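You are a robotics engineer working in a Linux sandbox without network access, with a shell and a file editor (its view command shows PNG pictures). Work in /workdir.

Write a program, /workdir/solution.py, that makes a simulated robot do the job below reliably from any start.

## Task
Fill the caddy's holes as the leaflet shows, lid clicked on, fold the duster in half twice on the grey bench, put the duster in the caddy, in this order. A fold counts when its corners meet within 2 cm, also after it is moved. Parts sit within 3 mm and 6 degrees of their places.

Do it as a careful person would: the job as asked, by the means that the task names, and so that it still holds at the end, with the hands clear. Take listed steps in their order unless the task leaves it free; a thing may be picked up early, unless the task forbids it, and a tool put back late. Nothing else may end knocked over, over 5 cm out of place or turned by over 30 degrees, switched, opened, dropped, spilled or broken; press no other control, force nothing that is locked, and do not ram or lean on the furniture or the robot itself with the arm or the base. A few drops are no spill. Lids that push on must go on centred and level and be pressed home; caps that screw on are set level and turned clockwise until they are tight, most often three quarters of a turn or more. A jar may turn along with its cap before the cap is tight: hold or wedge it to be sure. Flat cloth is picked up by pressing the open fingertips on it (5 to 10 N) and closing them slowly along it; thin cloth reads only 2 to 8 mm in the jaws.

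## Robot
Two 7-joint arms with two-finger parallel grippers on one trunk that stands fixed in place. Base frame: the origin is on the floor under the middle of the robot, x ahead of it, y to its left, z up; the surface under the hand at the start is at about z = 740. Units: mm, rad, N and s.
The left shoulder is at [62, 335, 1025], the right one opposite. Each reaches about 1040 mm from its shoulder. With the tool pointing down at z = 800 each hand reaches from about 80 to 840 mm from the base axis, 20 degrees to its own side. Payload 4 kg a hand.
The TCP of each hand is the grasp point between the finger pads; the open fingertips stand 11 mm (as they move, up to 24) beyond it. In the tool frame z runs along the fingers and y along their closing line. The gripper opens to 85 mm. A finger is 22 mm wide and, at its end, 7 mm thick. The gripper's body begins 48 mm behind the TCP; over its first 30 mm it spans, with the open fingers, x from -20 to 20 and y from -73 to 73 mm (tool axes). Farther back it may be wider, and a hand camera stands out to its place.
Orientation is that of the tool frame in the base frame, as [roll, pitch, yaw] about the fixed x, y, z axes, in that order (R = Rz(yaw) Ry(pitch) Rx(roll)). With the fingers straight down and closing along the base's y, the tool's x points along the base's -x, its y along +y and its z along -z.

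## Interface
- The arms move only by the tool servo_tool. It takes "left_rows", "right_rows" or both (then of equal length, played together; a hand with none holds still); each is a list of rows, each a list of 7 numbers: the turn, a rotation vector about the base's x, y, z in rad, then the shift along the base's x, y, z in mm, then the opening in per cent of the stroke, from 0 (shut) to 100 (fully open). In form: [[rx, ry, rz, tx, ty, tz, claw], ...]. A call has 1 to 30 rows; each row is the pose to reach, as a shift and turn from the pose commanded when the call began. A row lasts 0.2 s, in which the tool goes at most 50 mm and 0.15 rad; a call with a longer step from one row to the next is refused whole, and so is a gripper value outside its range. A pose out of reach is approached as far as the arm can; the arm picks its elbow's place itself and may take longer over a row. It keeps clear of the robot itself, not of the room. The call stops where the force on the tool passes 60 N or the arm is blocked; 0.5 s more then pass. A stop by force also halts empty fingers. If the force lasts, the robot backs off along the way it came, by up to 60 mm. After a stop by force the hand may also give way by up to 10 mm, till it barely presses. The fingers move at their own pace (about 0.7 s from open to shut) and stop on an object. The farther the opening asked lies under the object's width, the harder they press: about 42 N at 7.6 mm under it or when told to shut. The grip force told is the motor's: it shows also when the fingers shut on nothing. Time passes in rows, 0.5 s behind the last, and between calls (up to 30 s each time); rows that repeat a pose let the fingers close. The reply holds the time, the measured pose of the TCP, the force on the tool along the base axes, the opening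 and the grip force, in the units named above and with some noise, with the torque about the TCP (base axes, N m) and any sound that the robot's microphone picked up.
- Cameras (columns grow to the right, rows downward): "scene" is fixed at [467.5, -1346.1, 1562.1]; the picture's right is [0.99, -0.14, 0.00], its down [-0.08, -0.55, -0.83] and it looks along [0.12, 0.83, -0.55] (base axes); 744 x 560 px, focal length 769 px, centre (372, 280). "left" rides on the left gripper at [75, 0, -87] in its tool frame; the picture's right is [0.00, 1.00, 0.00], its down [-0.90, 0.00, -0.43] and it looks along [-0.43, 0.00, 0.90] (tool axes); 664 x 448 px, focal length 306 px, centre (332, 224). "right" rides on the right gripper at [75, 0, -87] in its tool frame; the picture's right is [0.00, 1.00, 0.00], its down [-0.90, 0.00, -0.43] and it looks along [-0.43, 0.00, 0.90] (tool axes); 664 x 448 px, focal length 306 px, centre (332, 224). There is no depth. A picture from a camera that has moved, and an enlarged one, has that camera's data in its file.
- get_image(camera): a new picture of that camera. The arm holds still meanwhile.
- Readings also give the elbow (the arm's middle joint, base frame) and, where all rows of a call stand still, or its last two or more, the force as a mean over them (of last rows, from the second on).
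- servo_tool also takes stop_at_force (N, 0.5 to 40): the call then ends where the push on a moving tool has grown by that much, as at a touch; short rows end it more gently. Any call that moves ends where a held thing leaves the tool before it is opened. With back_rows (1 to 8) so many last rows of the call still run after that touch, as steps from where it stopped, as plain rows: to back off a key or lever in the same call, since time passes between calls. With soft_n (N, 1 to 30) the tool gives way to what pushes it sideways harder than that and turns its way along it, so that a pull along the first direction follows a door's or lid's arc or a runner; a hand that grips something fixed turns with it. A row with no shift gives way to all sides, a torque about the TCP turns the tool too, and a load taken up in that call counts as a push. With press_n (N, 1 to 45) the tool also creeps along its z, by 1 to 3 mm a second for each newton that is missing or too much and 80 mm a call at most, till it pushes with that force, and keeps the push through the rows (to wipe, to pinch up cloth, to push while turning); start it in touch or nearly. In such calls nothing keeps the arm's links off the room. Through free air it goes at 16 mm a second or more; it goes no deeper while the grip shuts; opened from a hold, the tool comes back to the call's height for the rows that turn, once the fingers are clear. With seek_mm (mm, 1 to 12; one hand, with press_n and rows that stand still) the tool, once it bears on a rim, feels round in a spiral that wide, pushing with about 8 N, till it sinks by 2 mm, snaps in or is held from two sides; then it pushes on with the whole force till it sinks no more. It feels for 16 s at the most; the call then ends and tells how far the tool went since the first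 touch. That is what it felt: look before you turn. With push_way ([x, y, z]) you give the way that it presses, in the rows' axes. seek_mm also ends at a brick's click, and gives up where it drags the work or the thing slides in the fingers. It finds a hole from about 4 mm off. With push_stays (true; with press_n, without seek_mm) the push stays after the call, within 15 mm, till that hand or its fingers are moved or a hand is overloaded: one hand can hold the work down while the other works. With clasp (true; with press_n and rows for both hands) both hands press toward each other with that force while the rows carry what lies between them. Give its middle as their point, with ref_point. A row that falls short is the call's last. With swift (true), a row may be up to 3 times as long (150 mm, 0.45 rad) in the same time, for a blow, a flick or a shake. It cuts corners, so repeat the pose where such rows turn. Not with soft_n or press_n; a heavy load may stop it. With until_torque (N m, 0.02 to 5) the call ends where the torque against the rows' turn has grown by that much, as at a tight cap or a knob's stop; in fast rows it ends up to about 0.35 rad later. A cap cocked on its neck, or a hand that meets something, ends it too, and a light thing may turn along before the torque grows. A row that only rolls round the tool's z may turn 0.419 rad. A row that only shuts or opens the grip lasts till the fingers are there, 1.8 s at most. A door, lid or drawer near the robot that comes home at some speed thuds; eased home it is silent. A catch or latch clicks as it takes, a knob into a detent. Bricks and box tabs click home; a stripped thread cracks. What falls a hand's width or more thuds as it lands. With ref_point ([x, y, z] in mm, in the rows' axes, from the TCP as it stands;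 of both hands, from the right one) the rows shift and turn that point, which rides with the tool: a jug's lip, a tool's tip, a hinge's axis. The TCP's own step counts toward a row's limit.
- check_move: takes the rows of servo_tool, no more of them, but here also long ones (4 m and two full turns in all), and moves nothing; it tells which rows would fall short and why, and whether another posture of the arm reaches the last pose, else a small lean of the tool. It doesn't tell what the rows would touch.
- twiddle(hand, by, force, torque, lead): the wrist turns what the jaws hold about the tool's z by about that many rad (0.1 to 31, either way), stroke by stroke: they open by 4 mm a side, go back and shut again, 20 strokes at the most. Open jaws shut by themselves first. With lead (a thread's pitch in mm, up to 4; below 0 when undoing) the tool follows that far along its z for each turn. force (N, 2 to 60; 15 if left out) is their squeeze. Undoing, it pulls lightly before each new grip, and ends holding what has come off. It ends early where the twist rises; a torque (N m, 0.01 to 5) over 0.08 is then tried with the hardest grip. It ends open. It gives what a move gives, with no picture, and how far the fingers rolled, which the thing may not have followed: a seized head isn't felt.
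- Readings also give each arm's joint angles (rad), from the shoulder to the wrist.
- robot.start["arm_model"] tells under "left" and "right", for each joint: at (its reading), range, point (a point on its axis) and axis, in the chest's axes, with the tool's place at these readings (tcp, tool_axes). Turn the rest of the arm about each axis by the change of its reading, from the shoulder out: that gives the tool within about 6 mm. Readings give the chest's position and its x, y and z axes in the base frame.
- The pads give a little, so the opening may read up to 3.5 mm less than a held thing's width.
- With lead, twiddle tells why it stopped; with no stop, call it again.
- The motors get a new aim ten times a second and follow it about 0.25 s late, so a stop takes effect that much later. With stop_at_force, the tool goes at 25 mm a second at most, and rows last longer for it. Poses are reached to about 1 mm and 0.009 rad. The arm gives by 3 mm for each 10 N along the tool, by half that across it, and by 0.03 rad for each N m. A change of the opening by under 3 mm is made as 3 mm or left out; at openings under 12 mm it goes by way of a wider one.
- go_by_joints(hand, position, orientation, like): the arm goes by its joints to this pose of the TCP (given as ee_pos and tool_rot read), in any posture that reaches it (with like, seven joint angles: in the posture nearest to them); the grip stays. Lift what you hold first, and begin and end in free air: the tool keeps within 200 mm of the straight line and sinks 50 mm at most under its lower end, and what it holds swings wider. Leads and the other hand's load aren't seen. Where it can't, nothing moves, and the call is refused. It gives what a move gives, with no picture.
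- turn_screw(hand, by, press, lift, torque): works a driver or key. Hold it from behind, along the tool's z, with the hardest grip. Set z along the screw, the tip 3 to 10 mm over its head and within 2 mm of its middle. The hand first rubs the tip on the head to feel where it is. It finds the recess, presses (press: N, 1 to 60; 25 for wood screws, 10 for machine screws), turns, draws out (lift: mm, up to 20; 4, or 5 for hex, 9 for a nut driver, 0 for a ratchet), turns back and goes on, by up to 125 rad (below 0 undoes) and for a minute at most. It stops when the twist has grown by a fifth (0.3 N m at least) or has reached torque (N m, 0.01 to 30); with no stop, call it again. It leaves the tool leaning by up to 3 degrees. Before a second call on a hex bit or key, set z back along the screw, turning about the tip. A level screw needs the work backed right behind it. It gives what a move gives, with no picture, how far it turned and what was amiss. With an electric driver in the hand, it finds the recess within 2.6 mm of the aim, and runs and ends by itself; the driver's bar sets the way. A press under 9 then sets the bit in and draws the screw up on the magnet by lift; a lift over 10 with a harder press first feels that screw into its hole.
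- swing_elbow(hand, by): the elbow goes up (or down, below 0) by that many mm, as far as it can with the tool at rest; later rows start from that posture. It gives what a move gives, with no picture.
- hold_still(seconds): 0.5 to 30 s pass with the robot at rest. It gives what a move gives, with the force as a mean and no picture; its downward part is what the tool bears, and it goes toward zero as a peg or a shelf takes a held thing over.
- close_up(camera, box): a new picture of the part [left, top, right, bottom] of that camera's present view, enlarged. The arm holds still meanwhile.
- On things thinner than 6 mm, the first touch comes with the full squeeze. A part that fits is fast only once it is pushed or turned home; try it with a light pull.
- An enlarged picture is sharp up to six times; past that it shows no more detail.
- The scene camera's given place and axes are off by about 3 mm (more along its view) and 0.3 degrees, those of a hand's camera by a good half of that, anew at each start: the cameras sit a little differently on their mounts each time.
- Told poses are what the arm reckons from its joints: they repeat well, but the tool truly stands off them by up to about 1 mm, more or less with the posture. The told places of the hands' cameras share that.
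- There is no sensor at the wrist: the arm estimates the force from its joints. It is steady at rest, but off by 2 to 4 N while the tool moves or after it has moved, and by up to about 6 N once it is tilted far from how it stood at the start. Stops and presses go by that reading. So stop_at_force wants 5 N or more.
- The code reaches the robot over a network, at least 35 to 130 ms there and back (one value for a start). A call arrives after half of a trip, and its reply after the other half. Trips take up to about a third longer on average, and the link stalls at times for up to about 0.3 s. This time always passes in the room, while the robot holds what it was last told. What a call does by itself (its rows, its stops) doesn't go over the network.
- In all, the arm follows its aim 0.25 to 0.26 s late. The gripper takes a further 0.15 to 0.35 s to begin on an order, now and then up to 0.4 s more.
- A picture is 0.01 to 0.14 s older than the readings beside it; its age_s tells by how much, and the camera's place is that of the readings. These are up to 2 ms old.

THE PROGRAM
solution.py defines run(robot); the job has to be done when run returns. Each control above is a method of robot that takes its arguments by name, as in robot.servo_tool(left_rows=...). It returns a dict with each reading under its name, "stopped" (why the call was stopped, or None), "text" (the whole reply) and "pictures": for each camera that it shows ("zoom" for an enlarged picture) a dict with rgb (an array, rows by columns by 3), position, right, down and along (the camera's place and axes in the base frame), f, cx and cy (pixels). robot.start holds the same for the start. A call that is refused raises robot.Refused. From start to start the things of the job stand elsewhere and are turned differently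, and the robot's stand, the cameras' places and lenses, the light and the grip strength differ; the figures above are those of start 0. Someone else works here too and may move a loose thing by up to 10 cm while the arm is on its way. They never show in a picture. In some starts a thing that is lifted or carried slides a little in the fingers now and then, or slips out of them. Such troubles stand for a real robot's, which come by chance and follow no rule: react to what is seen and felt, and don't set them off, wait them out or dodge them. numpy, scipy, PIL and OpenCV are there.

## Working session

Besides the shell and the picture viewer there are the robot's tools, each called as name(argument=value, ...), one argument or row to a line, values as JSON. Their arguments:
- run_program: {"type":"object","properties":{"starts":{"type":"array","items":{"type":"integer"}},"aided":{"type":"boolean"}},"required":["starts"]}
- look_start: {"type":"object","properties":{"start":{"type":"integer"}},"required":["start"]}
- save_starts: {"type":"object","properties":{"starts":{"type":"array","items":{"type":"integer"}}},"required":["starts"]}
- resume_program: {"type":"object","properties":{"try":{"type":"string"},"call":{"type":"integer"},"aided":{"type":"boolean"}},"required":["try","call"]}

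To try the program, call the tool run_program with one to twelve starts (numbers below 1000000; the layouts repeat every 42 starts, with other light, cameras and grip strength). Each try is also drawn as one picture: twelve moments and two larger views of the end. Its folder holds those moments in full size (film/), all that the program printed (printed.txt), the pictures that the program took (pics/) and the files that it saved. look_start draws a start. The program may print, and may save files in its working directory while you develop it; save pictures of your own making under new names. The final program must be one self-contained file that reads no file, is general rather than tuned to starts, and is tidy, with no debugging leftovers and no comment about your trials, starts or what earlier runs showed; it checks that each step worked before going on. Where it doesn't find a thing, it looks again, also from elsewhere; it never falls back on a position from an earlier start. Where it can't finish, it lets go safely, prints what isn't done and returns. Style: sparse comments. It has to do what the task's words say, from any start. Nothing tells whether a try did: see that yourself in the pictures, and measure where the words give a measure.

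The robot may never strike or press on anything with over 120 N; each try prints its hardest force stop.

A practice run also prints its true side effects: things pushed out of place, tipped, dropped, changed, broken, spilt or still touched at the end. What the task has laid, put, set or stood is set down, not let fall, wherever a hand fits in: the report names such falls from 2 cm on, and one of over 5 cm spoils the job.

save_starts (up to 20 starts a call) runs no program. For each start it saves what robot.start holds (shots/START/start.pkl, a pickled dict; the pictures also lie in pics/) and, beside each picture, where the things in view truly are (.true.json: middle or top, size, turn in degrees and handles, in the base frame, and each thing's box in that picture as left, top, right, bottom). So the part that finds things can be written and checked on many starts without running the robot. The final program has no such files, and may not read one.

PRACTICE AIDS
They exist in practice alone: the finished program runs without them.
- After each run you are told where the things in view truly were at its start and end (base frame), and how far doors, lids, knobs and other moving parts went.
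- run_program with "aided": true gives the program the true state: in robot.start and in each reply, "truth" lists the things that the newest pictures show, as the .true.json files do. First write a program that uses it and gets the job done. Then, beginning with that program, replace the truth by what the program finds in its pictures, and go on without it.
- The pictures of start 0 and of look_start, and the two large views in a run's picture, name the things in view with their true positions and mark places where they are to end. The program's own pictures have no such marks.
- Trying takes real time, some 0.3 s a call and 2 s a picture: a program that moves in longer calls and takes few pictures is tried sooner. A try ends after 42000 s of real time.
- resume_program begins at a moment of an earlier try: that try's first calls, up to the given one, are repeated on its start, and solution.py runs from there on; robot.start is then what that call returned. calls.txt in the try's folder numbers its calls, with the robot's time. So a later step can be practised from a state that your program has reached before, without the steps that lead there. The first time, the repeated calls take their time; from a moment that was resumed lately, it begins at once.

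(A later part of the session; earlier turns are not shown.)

```bash
cd /workdir && wc -l src/*.py && cat src/d_parts.py
```

```text
   308 src/a_motion.py
   386 src/b_vision.py
   377 src/c_world.py
   426 src/d_parts.py
    72 src/e_outline.py
   217 src/f_cloth.py
   263 src/g_brink.py
   304 src/h_duster.py
  2353 total
PITCHES = (0.0, 0.2, -0.2, 0.4, -0.35, 0.6)
CAN_TOP = CADDY_FLOOR + 42
LID_SEAT = CADDY_FLOOR + 34.5
HOVER = 56.0


def grip_point(name, pose, axes):
    """Where the TCP is when it holds a part that rests in this pose."""
    width, height, depth = GRIPS[name]
    above_ground = width / 2 if is_lying(pose[1]) else height
    depth = min(depth, (above_ground - 1.5 - 9 * abs(axes[2, 0])) / -axes[2, 2])
    return pose[0] + height * pose[1][:, 2] - (fingertip(width) - depth) * axes[:, 2]


def headroom(name, axes):
    """How far a hand rises from its grip to be clear of a part."""
    return (GRIPS[name][0] / 2 if is_lying(axes) else SIZES[name][1] - GRIPS[name][1]) + 42


def heading_of(axes):
    return bearing(across(axes[:, 1]))


def cheapest(options):
    best = min(options, key=lambda option: option[0], default=None)
    if best is None:
        raise Failed("the arms have no way to do it")
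    return best


class Filler:
    """Puts the parts into the caddy. A hold is a part's pose in the tool frame."""

    def __init__(self, place):
        self.place, self.rig = place, place.rig
        self.hand = self.part = self.hold = self.source = self.lost_at = None
        self.fell = self.upside_down = False
        self.empty, self.fitted = [], set()

    def seat(self, name):
        if name == "lid":
            return at(self.place.parts["can"][0], LID_SEAT), turn(self.place.caddy[2] * UP)
        return at(out_of(self.place.caddy, HOLES[name]), CADDY_FLOOR), turn(self.place.caddy[2] * UP)

    def stance(self, hand, name, pose, pitch, turns=None, seated=False):
        """The cost and the tool axes of the best way to hold a part in this pose, headed by one of turns from its yaw."""
        place = self.place
        outward, yaw = bearing(pose[0] - SHOULDER[hand]), row_of(name, *pose)[2]
        balls = hand_balls(GRIPS[name][0] + (10 if seated else 22))
        parked = placed(hand_balls(STROKE), *PARK[OTHER[hand]])
        options = [(math.inf, None)]
        for swing in turns or np.arange(0, 6.28, math.pi / (2 if name == "bar" else 12)):
            axes = tool_axes(yaw + swing, pitch)
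            pos = grip_point(name, pose, axes)
            effort = max(strain(hand, pos, axes), strain(hand, at(pos, 890), axes))
            if effort >= 1:
                continue
            swept = np.concatenate([placed(balls, pos + z * UP, axes) for z in (0, 25, 60)])
            room = place.clearance(swept, (name, "can") if pose[0][2] > BLOCK_TOP + 12 else (name,), parked)
            if room > 1.5:
                cost = 1.5 * effort ** 2 + 0.15 * abs(wrap(yaw + swing - outward)) + max(0, 12 - room) / 5
                options.append((cost + max(0, 10 - place.heap_distance(swept)) / 6 + 0.3 * seated * abs(math.sin(swing)), axes))
        return cheapest(options)

    def carry_plan(self, hand, name, source, goal, seated=False, turns=None, pitches=PITCHES, tip_by=0.0):
        """The cheapest (cost, hand, axes to pick with, axes to put down with) between two poses."""
        best = (math.inf, hand, None, None)
        for pitch in pitches:
            if 3 * abs(pitch) < best[0]:
                cost, pick = self.stance(hand, name, source, pitch, turns)
                if cost < math.inf:
                    more, put = self.stance(hand, name, goal, pitch + tip_by, None if tip_by else turns, seated)
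                    best = cheapest([best, (cost + more + 3 * abs(pitch), hand, pick, put)])
        return best

    def free_spots(self, name):
        """Free places on the bench that both hands get at, the best first."""
        place = self.place
        spots = lattice(np.arange(320, 700, 20), np.arange(-260, 460, 20), [BENCH_Z])
        room = place.room_on_bench(spots) + 25
        for other, (origin, _) in place.parts.items():
            if other != name:
                room = np.minimum(room, np.linalg.norm(spots[:, :2] - origin[:2], axis=1) - SIZES[other][0])
        if len(place.heap):
            room = np.minimum(room, np.linalg.norm(spots[:, None, :2] - place.heap, axis=2).min(1))
        far = np.max([np.linalg.norm(spots[:, :2] - SHOULDER[hand][:2], axis=1) for hand in HANDS], 0)
        cost = np.maximum(far - 600, 0) / 60 + np.maximum(130 - room, 0) / 30 + np.abs(spots[:, 1]) / 400
        return spots[room > 65][np.argsort(cost[room > 65])]

    def ways_onward(self, name):
        """Plans that take a standing part to its seat, or to where the other hand gets it."""
        source, seat = self.place.parts[name], self.seat(name)
        plans = [(*self.carry_plan(hand, name, source, seat, True), None) for hand in HANDS]
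        if cheapest(plans)[0] > 4:
            for spot, hand in itertools.product(self.free_spots(name)[:12:6], HANDS):
                last = nearer_hand(seat[0])
                goal = spot, turn(bearing(spot - SHOULDER[last]) * UP)
                cost, *first = self.carry_plan(hand, name, source, goal)
                if cost < math.inf and norm(spot - source[0]) > 40:
                    plans.append((cost + 2 + self.carry_plan(last, name, goal, seat, True)[0], *first, goal))
        return plans

    def ways_up(self, name):
        """Plans that stand a lying part up, or lay it where that can be done."""
        source, plans = self.place.parts[name], []
        for spot, hand in itertools.product(self.free_spots(name)[:24:8], HANDS):
            outward = bearing(spot - SHOULDER[hand])
            upright = spot, turn(outward * UP)
            laid = pose_of(resting(name, self.place.ground, True), at(spot, outward + math.pi))
            for swing, pitches, tip_by in ((math.pi, (0.9, 1.05), -math.pi / 2), (0.0, (-0.55, -0.7), math.pi / 2)):
                plans.append((*self.carry_plan(hand, name, source, upright, False, [swing], pitches, tip_by), upright))
                cost, *rest = self.carry_plan(hand, name, source, laid, False, [swing])
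                plans.append((cost + 8, *rest, laid))
        return plans

    def sight(self, hand, name):
        """Looks closely at a resting part and takes its exact place."""
        place = self.place
        origin, axes = place.parts[name]
        lying, known = is_lying(axes), row_of(name, origin, axes)
        view = self.rig.peer(hand, origin + SIZES[name][1] * 0.6 * axes[:, 2], 55).without([], place.heap)
        poses = resting(name, place.ground, True) if lying else standing(origin[2])
        spin = 0.04 if lying else 0.07 * (name == "bar")
        rows = lattice(np.arange(-15, 16, 2.5), np.arange(-15, 16, 2.5), np.arange(-12, 13, 3) * spin if spin else [0])
        row, score = search(SHAPES[name].above(16 if origin[2] == CADDY_FLOOR else -1), [view], poses, known + rows, (1, 1, spin), 1.5, 0.4, 2)
        note("sight", name, row, score, row - known)
        if score > 0.27:
            place.parts[name] = pose_of(poses, row)
        return score > 0.27

    def settle(self, hand, pos, axes):
        """Takes out what is left between the hand and a pose."""
        rig = self.rig
        if norm(rig.pos(hand) - pos) > 0.35 or Rotation.from_matrix(rig.axes(hand) @ axes.T).magnitude() > 0.006:
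            rig.move(hand, pos, axes, speed=40)

    def pick(self, hand, name, axes):
        place, rig = self.place, self.rig
        width, planned = GRIPS[name][0], place.parts[name]
        above = grip_point(name, planned, axes) + headroom(name, planned[1]) * UP
        place.travel(hand, above, axes, claw=min(width + 22, STROKE))
        if not self.sight(hand, name):
            raise Failed(f"the {name} is not where it was")
        pose = place.parts[name]
        axes = pose[1] @ planned[1].T @ axes
        pos = grip_point(name, pose, axes)
        rig.move(hand, at(pos, above[2] - 15), axes)
        rig.move(hand, pos, axes, speed=60, stop_at_force=12)
        if rig.pos(hand)[2] > pos[2] + 4:
            raise Failed(f"the fingers met something at the {name}")
        self.settle(hand, pos, axes)
        rig.jaws({hand: width - 10}, 4)
        note("grip", name, rig.width(hand), rig.state[hand + "_finger_force"], rig.pos(hand) - pos)
        self.check_grip(name)
        del place.parts[name]
        self.source = pose, axes
        self.hold = rig.axes(hand).T @ (pose[0] - rig.pos(hand)) * [1, 0, 1], axes.T @ pose[1]
        rig.shift(hand, 26 * UP, speed=80)

    def holds(self, name):
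        return abs(self.rig.width(self.hand) - GRIPS[name][0] + 1) < 3.5 and self.rig.claw[self.hand] < GRIPS[name][0] - 5

    def check_grip(self, name):
        if not self.holds(name):
            raise Failed(f"the {name} is not in the jaws")

    def held_pose(self, hand):
        return self.rig.pos(hand) + self.rig.axes(hand) @ self.hold[0], self.rig.axes(hand) @ self.hold[1]

    def carry(self, hand, name, origin, axes):
        """Brings the held part to a place, and sees how far it has slid down in the fingers."""
        rig, height = self.rig, SIZES[name][1]
        self.check_grip(name)
        load = np.concatenate([part_balls(name, self.hold[0] - sunk * axes[2], self.hold[1]) for sunk in (0, height / 4)])
        self.place.travel(hand, origin - axes @ self.hold[0], axes, load=load)
        self.check_grip(name)
        origin, own = self.held_pose(hand)
        views = [rig.peer(hand, origin + 0.6 * height * own[:, 2], 50)]
        shape, slides = SHAPES[name].above(height - 4), np.arange(-5, 0.55 * height, 0.5)
        poses = origin - np.outer(slides, UP), np.tile(own, (len(slides), 1, 1))
        scores = shape.edge_score(views, *poses, 0.7) * (0.6 + 0.4 * shape.tone_score(views, *poses))
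        slid = slides[np.argmax(scores - 0.002 * np.abs(slides) - 0.03 * (np.abs(slides) > 2))]
        note("slide", name, slid, scores.max(), true_hold(self.rig, hand, name, origin, own))
        if abs(slid) > 2:
            self.hold = self.hold[0] - slid * axes[2], self.hold[1]
            rig.shift(hand, slid * UP, speed=60)

    def sight_caddy(self, hand, name, held):
        """Takes the caddy's exact place from a close view of its holes."""
        place = self.place
        view = self.rig.peer(hand, at(self.seat(name)[0], BLOCK_TOP), 95).without([held] + place.hulls())
        shape = block_shape(PARTS[PARTS.index(name):])
        hole = at(HOLES[name], 0)
        poses = standing(lambda rows: BENCH_Z + rows[:, 3], pivot=hole)
        start = np.array([*out_of(place.caddy, hole)[:2], place.caddy[2], 0])
        rows = start + lattice(np.arange(-12, 13, 3), np.arange(-12, 13, 3), (-0.04, 0, 0.04), [0])
        matches = [search(shape, [view], poses, some, (1, 1, 0.01, 1), 2, 0.5, 2) for some in (start[None], rows)]
        row, score = max(matches, key=lambda match: match[1])
        note("block", name, (row - start) * [1, 1, 57.3, 1], score, shape.edge_score([view], *poses(row[None]), 0.5))
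        if score < 0.2 or shape.edge_score([view], *poses(row[None]), 0.5)[0] < 0.48 or abs(row[3]) > 5:
            raise Failed("the caddy is not where it was")
        place.set_caddy(at(pose_of(poses, row)[0], row[2]))

    def sight_can(self, hand, held):
        origin, axes = self.seat("can")
        view = self.rig.peer(hand, at(origin, CAN_TOP), 55).without([held])
        rim = Shape([(25, 0), (25, 1)]).ring(25, 0, 60, 1).spot("cream", [(8, 0, -4), (0, 12, -4), (0, -12, -4)])
        rows = at(origin, 0) + lattice(np.arange(-12, 13, 2), np.arange(-12, 13, 2), [0])
        row, score = search(rim, [view], standing(CAN_TOP), rows, (1, 1, 0), 1.2, 0.4, 1)
        note("rim", row[:2] - origin[:2], score)
        if score < 0.3:
            raise Failed("the open can is not where it was")
        self.place.parts["can"] = at(row, origin[2]), axes

    def hover_offset(self, name, axes):
        """From its target to where a held part leaves the camera a free view of it."""
        radius, height = SIZES[name]
        ahead, eye = at(way(heading_of(axes)), 0), axes @ (CAMERA_AT - self.hold[0])
        hidden = max(radius + (radius - eye @ ahead) * (HOVER + z) / (eye[2] - z) for z in (0, height))
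        return HOVER * UP - (hidden + radius + 8) * ahead

    def insert(self, hand, name, axes):
        place, rig = self.place, self.rig
        planned = place.caddy[2]
        mouth = CAN_TOP if name == "lid" else BLOCK_TOP
        self.carry(hand, name, at(self.seat(name)[0], mouth) + self.hover_offset(name, axes), axes)
        held = part_hull(name, *self.held_pose(hand), 3)
        if name == "lid":
            self.sight_can(hand, held)
        else:
            self.sight_caddy(hand, name, held)
        axes, seat = turn((place.caddy[2] - planned) * UP) @ axes, self.seat(name)
        home = seat[0] - axes @ self.hold[0]
        entry = home + (mouth - seat[0][2]) * UP
        rig.move(hand, at(home, rig.pos(hand)[2]), axes, speed=90)
        rig.move(hand, entry + 4 * UP, axes, speed=60, stop_at_force=12)
        self.check_grip(name)
        if rig.pos(hand)[2] > entry[2] + 8:
            raise Failed(f"the {name} met something on its way down")
        self.settle(hand, entry + 4 * UP, axes)
        rig.sounds = ""
        rig.move(hand, entry - 6 * UP, axes, speed=15)
        on_rim = rig.pos(hand)[2] > entry[2] - 2.7
        note("entry", name, rig.pos(hand) - entry, rig.force(hand))
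        self.check_grip(name)
        if on_rim:
            rig.shift(hand, 3 * UP)
            self.feel_round(hand)
        elif name != "lid":
            rig.shift(hand, (home[2] - rig.pos(hand)[2]) * UP, speed=20)
        note("home", name, rig.pos(hand) - home, rig.force(hand))
        if rig.pos(hand)[2] > home[2] + (5.5 if name == "lid" else 8):
            self.upside_down = self.fell and name == "lid"
            raise Failed(f"the {name} did not go into its hole")
        self.let_go(hand, name, seat)
        if name == "lid":
            self.press_lid(hand, axes)
        if not self.is_seated(hand, name) and self.missing([name]):
            raise Failed(f"the {name} does not sit in its place")

    def is_seated(self, hand, name):
        parts, seat = self.place.parts, self.seat(name)
        parts[name] = seat
        note("seated?", name, tz(self.rig, name))
        if not self.sight(hand, name) or norm(parts[name][0] - seat[0]) > 4:
            del parts[name]
        return name in parts

    def missing(self, names):
        """Those of these parts that a slanting look at the block does not show in their places."""
        place = self.place
        for _ in range(2):
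            middle = out_of(place.caddy, HOLES["stick"])
            hand = nearer_hand(middle)
            slant = 0.4 * across(way(place.caddy[2]))
            slant *= math.copysign(1, slant @ (middle - SHOULDER[hand][:2]))
            if not place.find_caddy([place.overlook(middle, 280, slant=slant)]):
                place.seek_caddy()
            elif norm(out_of(place.caddy, HOLES["stick"]) - middle) < 40:
                break
        return [name for name in names if not self.is_seated(hand, name)]

    def feel_round(self, hand):
        self.rig.jaws({hand: self.rig.claw[hand]}, 2, press_n=8, seek_mm=4, push_way=[0, 0, -1])

    def press_lid(self, hand, axes):
        """Presses the middle of the lid with the fingertips, harder and harder till it clicks."""
        rig = self.rig
        clear = rig.pos(hand)
        corner = [-7 * np.sign(round(axes[2, 0], 1)), 0, fingertip(12)]
        touch = self.place.parts["lid"][0] + 12.5 * UP - axes @ corner
        rig.jaws({hand: 12}, 2)
        rig.move(hand, touch + 8 * UP, axes, speed=70)
        rig.move(hand, touch + 2 * UP, axes, speed=12)
        for force in (8, 15, 22, 30, 38, 45):
            if force == 15 and rig.pos(hand)[2] > touch[2] + 3.5:
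                self.feel_round(hand)
            if force <= 15 or "snap" not in rig.sounds:
                rig.jaws({hand: 12}, 2, press_n=force, push_way=[0, 0, -1])
                note("press", force, rig.pos(hand) - touch, rig.force(hand), rig.sounds)
        rig.shift(hand, 15 * UP, speed=40)
        rig.move(hand, clear, axes, claw=70)
        if "snap" not in rig.sounds:
            self.upside_down = self.fell
            raise Failed("the lid did not click on")

    def let_go(self, hand, name, pose):
        self.rig.jaws({hand: GRIPS[name][0] + 10}, 3)
        self.place.parts[name] = pose
        self.rig.shift(hand, headroom(name, pose[1]) * UP, speed=90)

    def set_down(self, hand, name, pose, axes):
        self.carry(hand, name, pose[0] + 30 * UP, axes)
        self.rig.move(hand, pose[0] - axes @ self.hold[0] - 2 * UP, axes, speed=25, stop_at_force=10)
        self.let_go(hand, name, (pose[0], axes @ self.hold[1]))

    def turn_over(self, giver, name, spot):
        """Passes the held part to the other hand, which takes it by its other end and stands it on the spot."""
        place, rig, taker = self.place, self.rig, OTHER[giver]
        width, height, depth = GRIPS[name]
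        pitch = math.asin(self.source[1][2, 0]) + math.pi / 2
        self.carry(giver, name, at((min(spot[0], 520), 0), 930), tool_axes(-SIDE[giver] * math.pi / 2, pitch))
        axes = leaning(0.0, [0, SIDE[giver] * math.pi / 2])
        foot = fingertip(width) - depth + height
        pos = self.held_pose(giver)[0] - (foot - SIZES[name][1]) * axes[:, 2]
        place.travel(taker, pos - 90 * axes[:, 2], axes, claw=width + 20)
        rig.move(taker, pos, axes, speed=60)
        rig.jaws({taker: width - 10}, 4)
        if abs(rig.width(taker) - width) > 4:
            rig.jaws({taker: STROKE})
            rig.shift(taker, -90 * axes[:, 2])
            raise Failed(f"the {name} could not be passed from hand to hand")
        rig.jaws({giver: width + 20}, 3)
        rig.shift(giver, -90 * rig.axes(giver)[:, 2])
        self.hand, self.hold = taker, (foot * UP, tool_axes(0.0).T)
        self.source, self.upside_down = ((spot, np.eye(3)), tool_axes(0.0)), False
        place.park(giver)
        self.set_down(taker, name, *self.source)

    def ways_aside(self, name):
        """Plans that stand a part on a free spot."""
        goals = [(spot, np.eye(3)) for spot in self.free_spots(None)[:12:6]]
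        return [(*self.carry_plan(hand, name, self.place.parts[name], goal), goal) for goal in goals for hand in HANDS]

    def advance(self, name):
        """Carries a part one stage on its way, or a neighbour out of the way; tells whether the part is in its place."""
        parts = self.place.parts
        plans = [(*plan, name) for plan in (self.ways_up if is_lying(parts[name][1]) else self.ways_onward)(name)]
        for other in PARTS[PARTS.index(name) + 1:]:
            blocked = all(plan[0] == math.inf for plan in plans)
            if blocked and other in parts and not is_lying(parts[other][1]) and norm(parts[other][0] - parts[name][0]) < 110:
                plans += [(*plan, other) for plan in self.ways_aside(other)]
        cost, hand, pick, put, goal, name = cheapest(plans + [(math.inf, None, None, None, None, name)])
        note("plan", name, np.array([p[0] for p in plans]), hand, goal is None)
        if cost == math.inf:
            raise Failed(f"no hand can take the {name} to its place")
        self.hand, self.part = hand, name
        self.place.park(OTHER[hand])
        self.pick(hand, name, pick)
        if self.upside_down:
            self.turn_over(hand, name, self.free_spots(name)[0])
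        elif goal is not None:
            self.set_down(hand, name, goal, put)
        else:
            self.insert(hand, name, put)
            return True
        return False

    def recover(self, name):
        """Frees the hand after a trouble, and forgets where the part is unless it is in sight."""
        place, rig, hand = self.place, self.rig, self.hand
        if name not in place.parts:
            self.lost_at = rig.pos(hand)
        rig.shift(hand, max(0.0, 850 - rig.pos(hand)[2]) * UP, speed=60)
        if self.holds(name) and name not in place.parts:
            with contextlib.suppress(Failed):
                self.set_down(hand, name, *self.source)
        self.fell |= name not in place.parts
        if name in place.parts and not self.sight(hand, name):
            self.forget(name)
        place.seek_caddy()

    def forget(self, name):
        spot = row_of(name, *self.place.parts.pop(name))[:2]
        self.empty.append(spot)
        self.lost_at = spot if self.lost_at is None else self.lost_at

    def fit(self, name):
        self.lost_at, self.empty, self.fell, self.upside_down = None, [], False, False
        if name == "lid" and "can" not in self.fitted:
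            raise Failed("the can is not in its hole")
        for _ in range(14):
            self.hand = None
            if name not in self.place.parts:
                self.place.seek_part(name, self.lost_at, self.empty)
            try:
                if self.advance(name):
                    self.fitted.add(name)
                    return
            except Failed as trouble:
                print(f"{trouble}; trying again")
                note("TROUBLE", trouble)
                if self.hand is None:
                    self.forget(name)
                else:
                    with contextlib.suppress(Failed):
                        self.recover(self.part)
        raise Failed(f"the {name} could not be put in its place")

    def fill(self):
        """Fits the parts in the leaflet's order, and once more those that are not seen in their places."""
        for _ in range(2):
            for name in PARTS:
                try:
                    if name not in self.fitted:
                        self.fit(name)
                except Failed as trouble:
                    print(trouble)
                    note("FAILED", trouble)
            if self.check():
                return

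    def check(self):
        """Looks whether all parts sit in the caddy."""
        self.fitted -= set(self.missing([name for name in PARTS[1:] if name in self.fitted]))
        return len(self.fitted) == len(PARTS)
```

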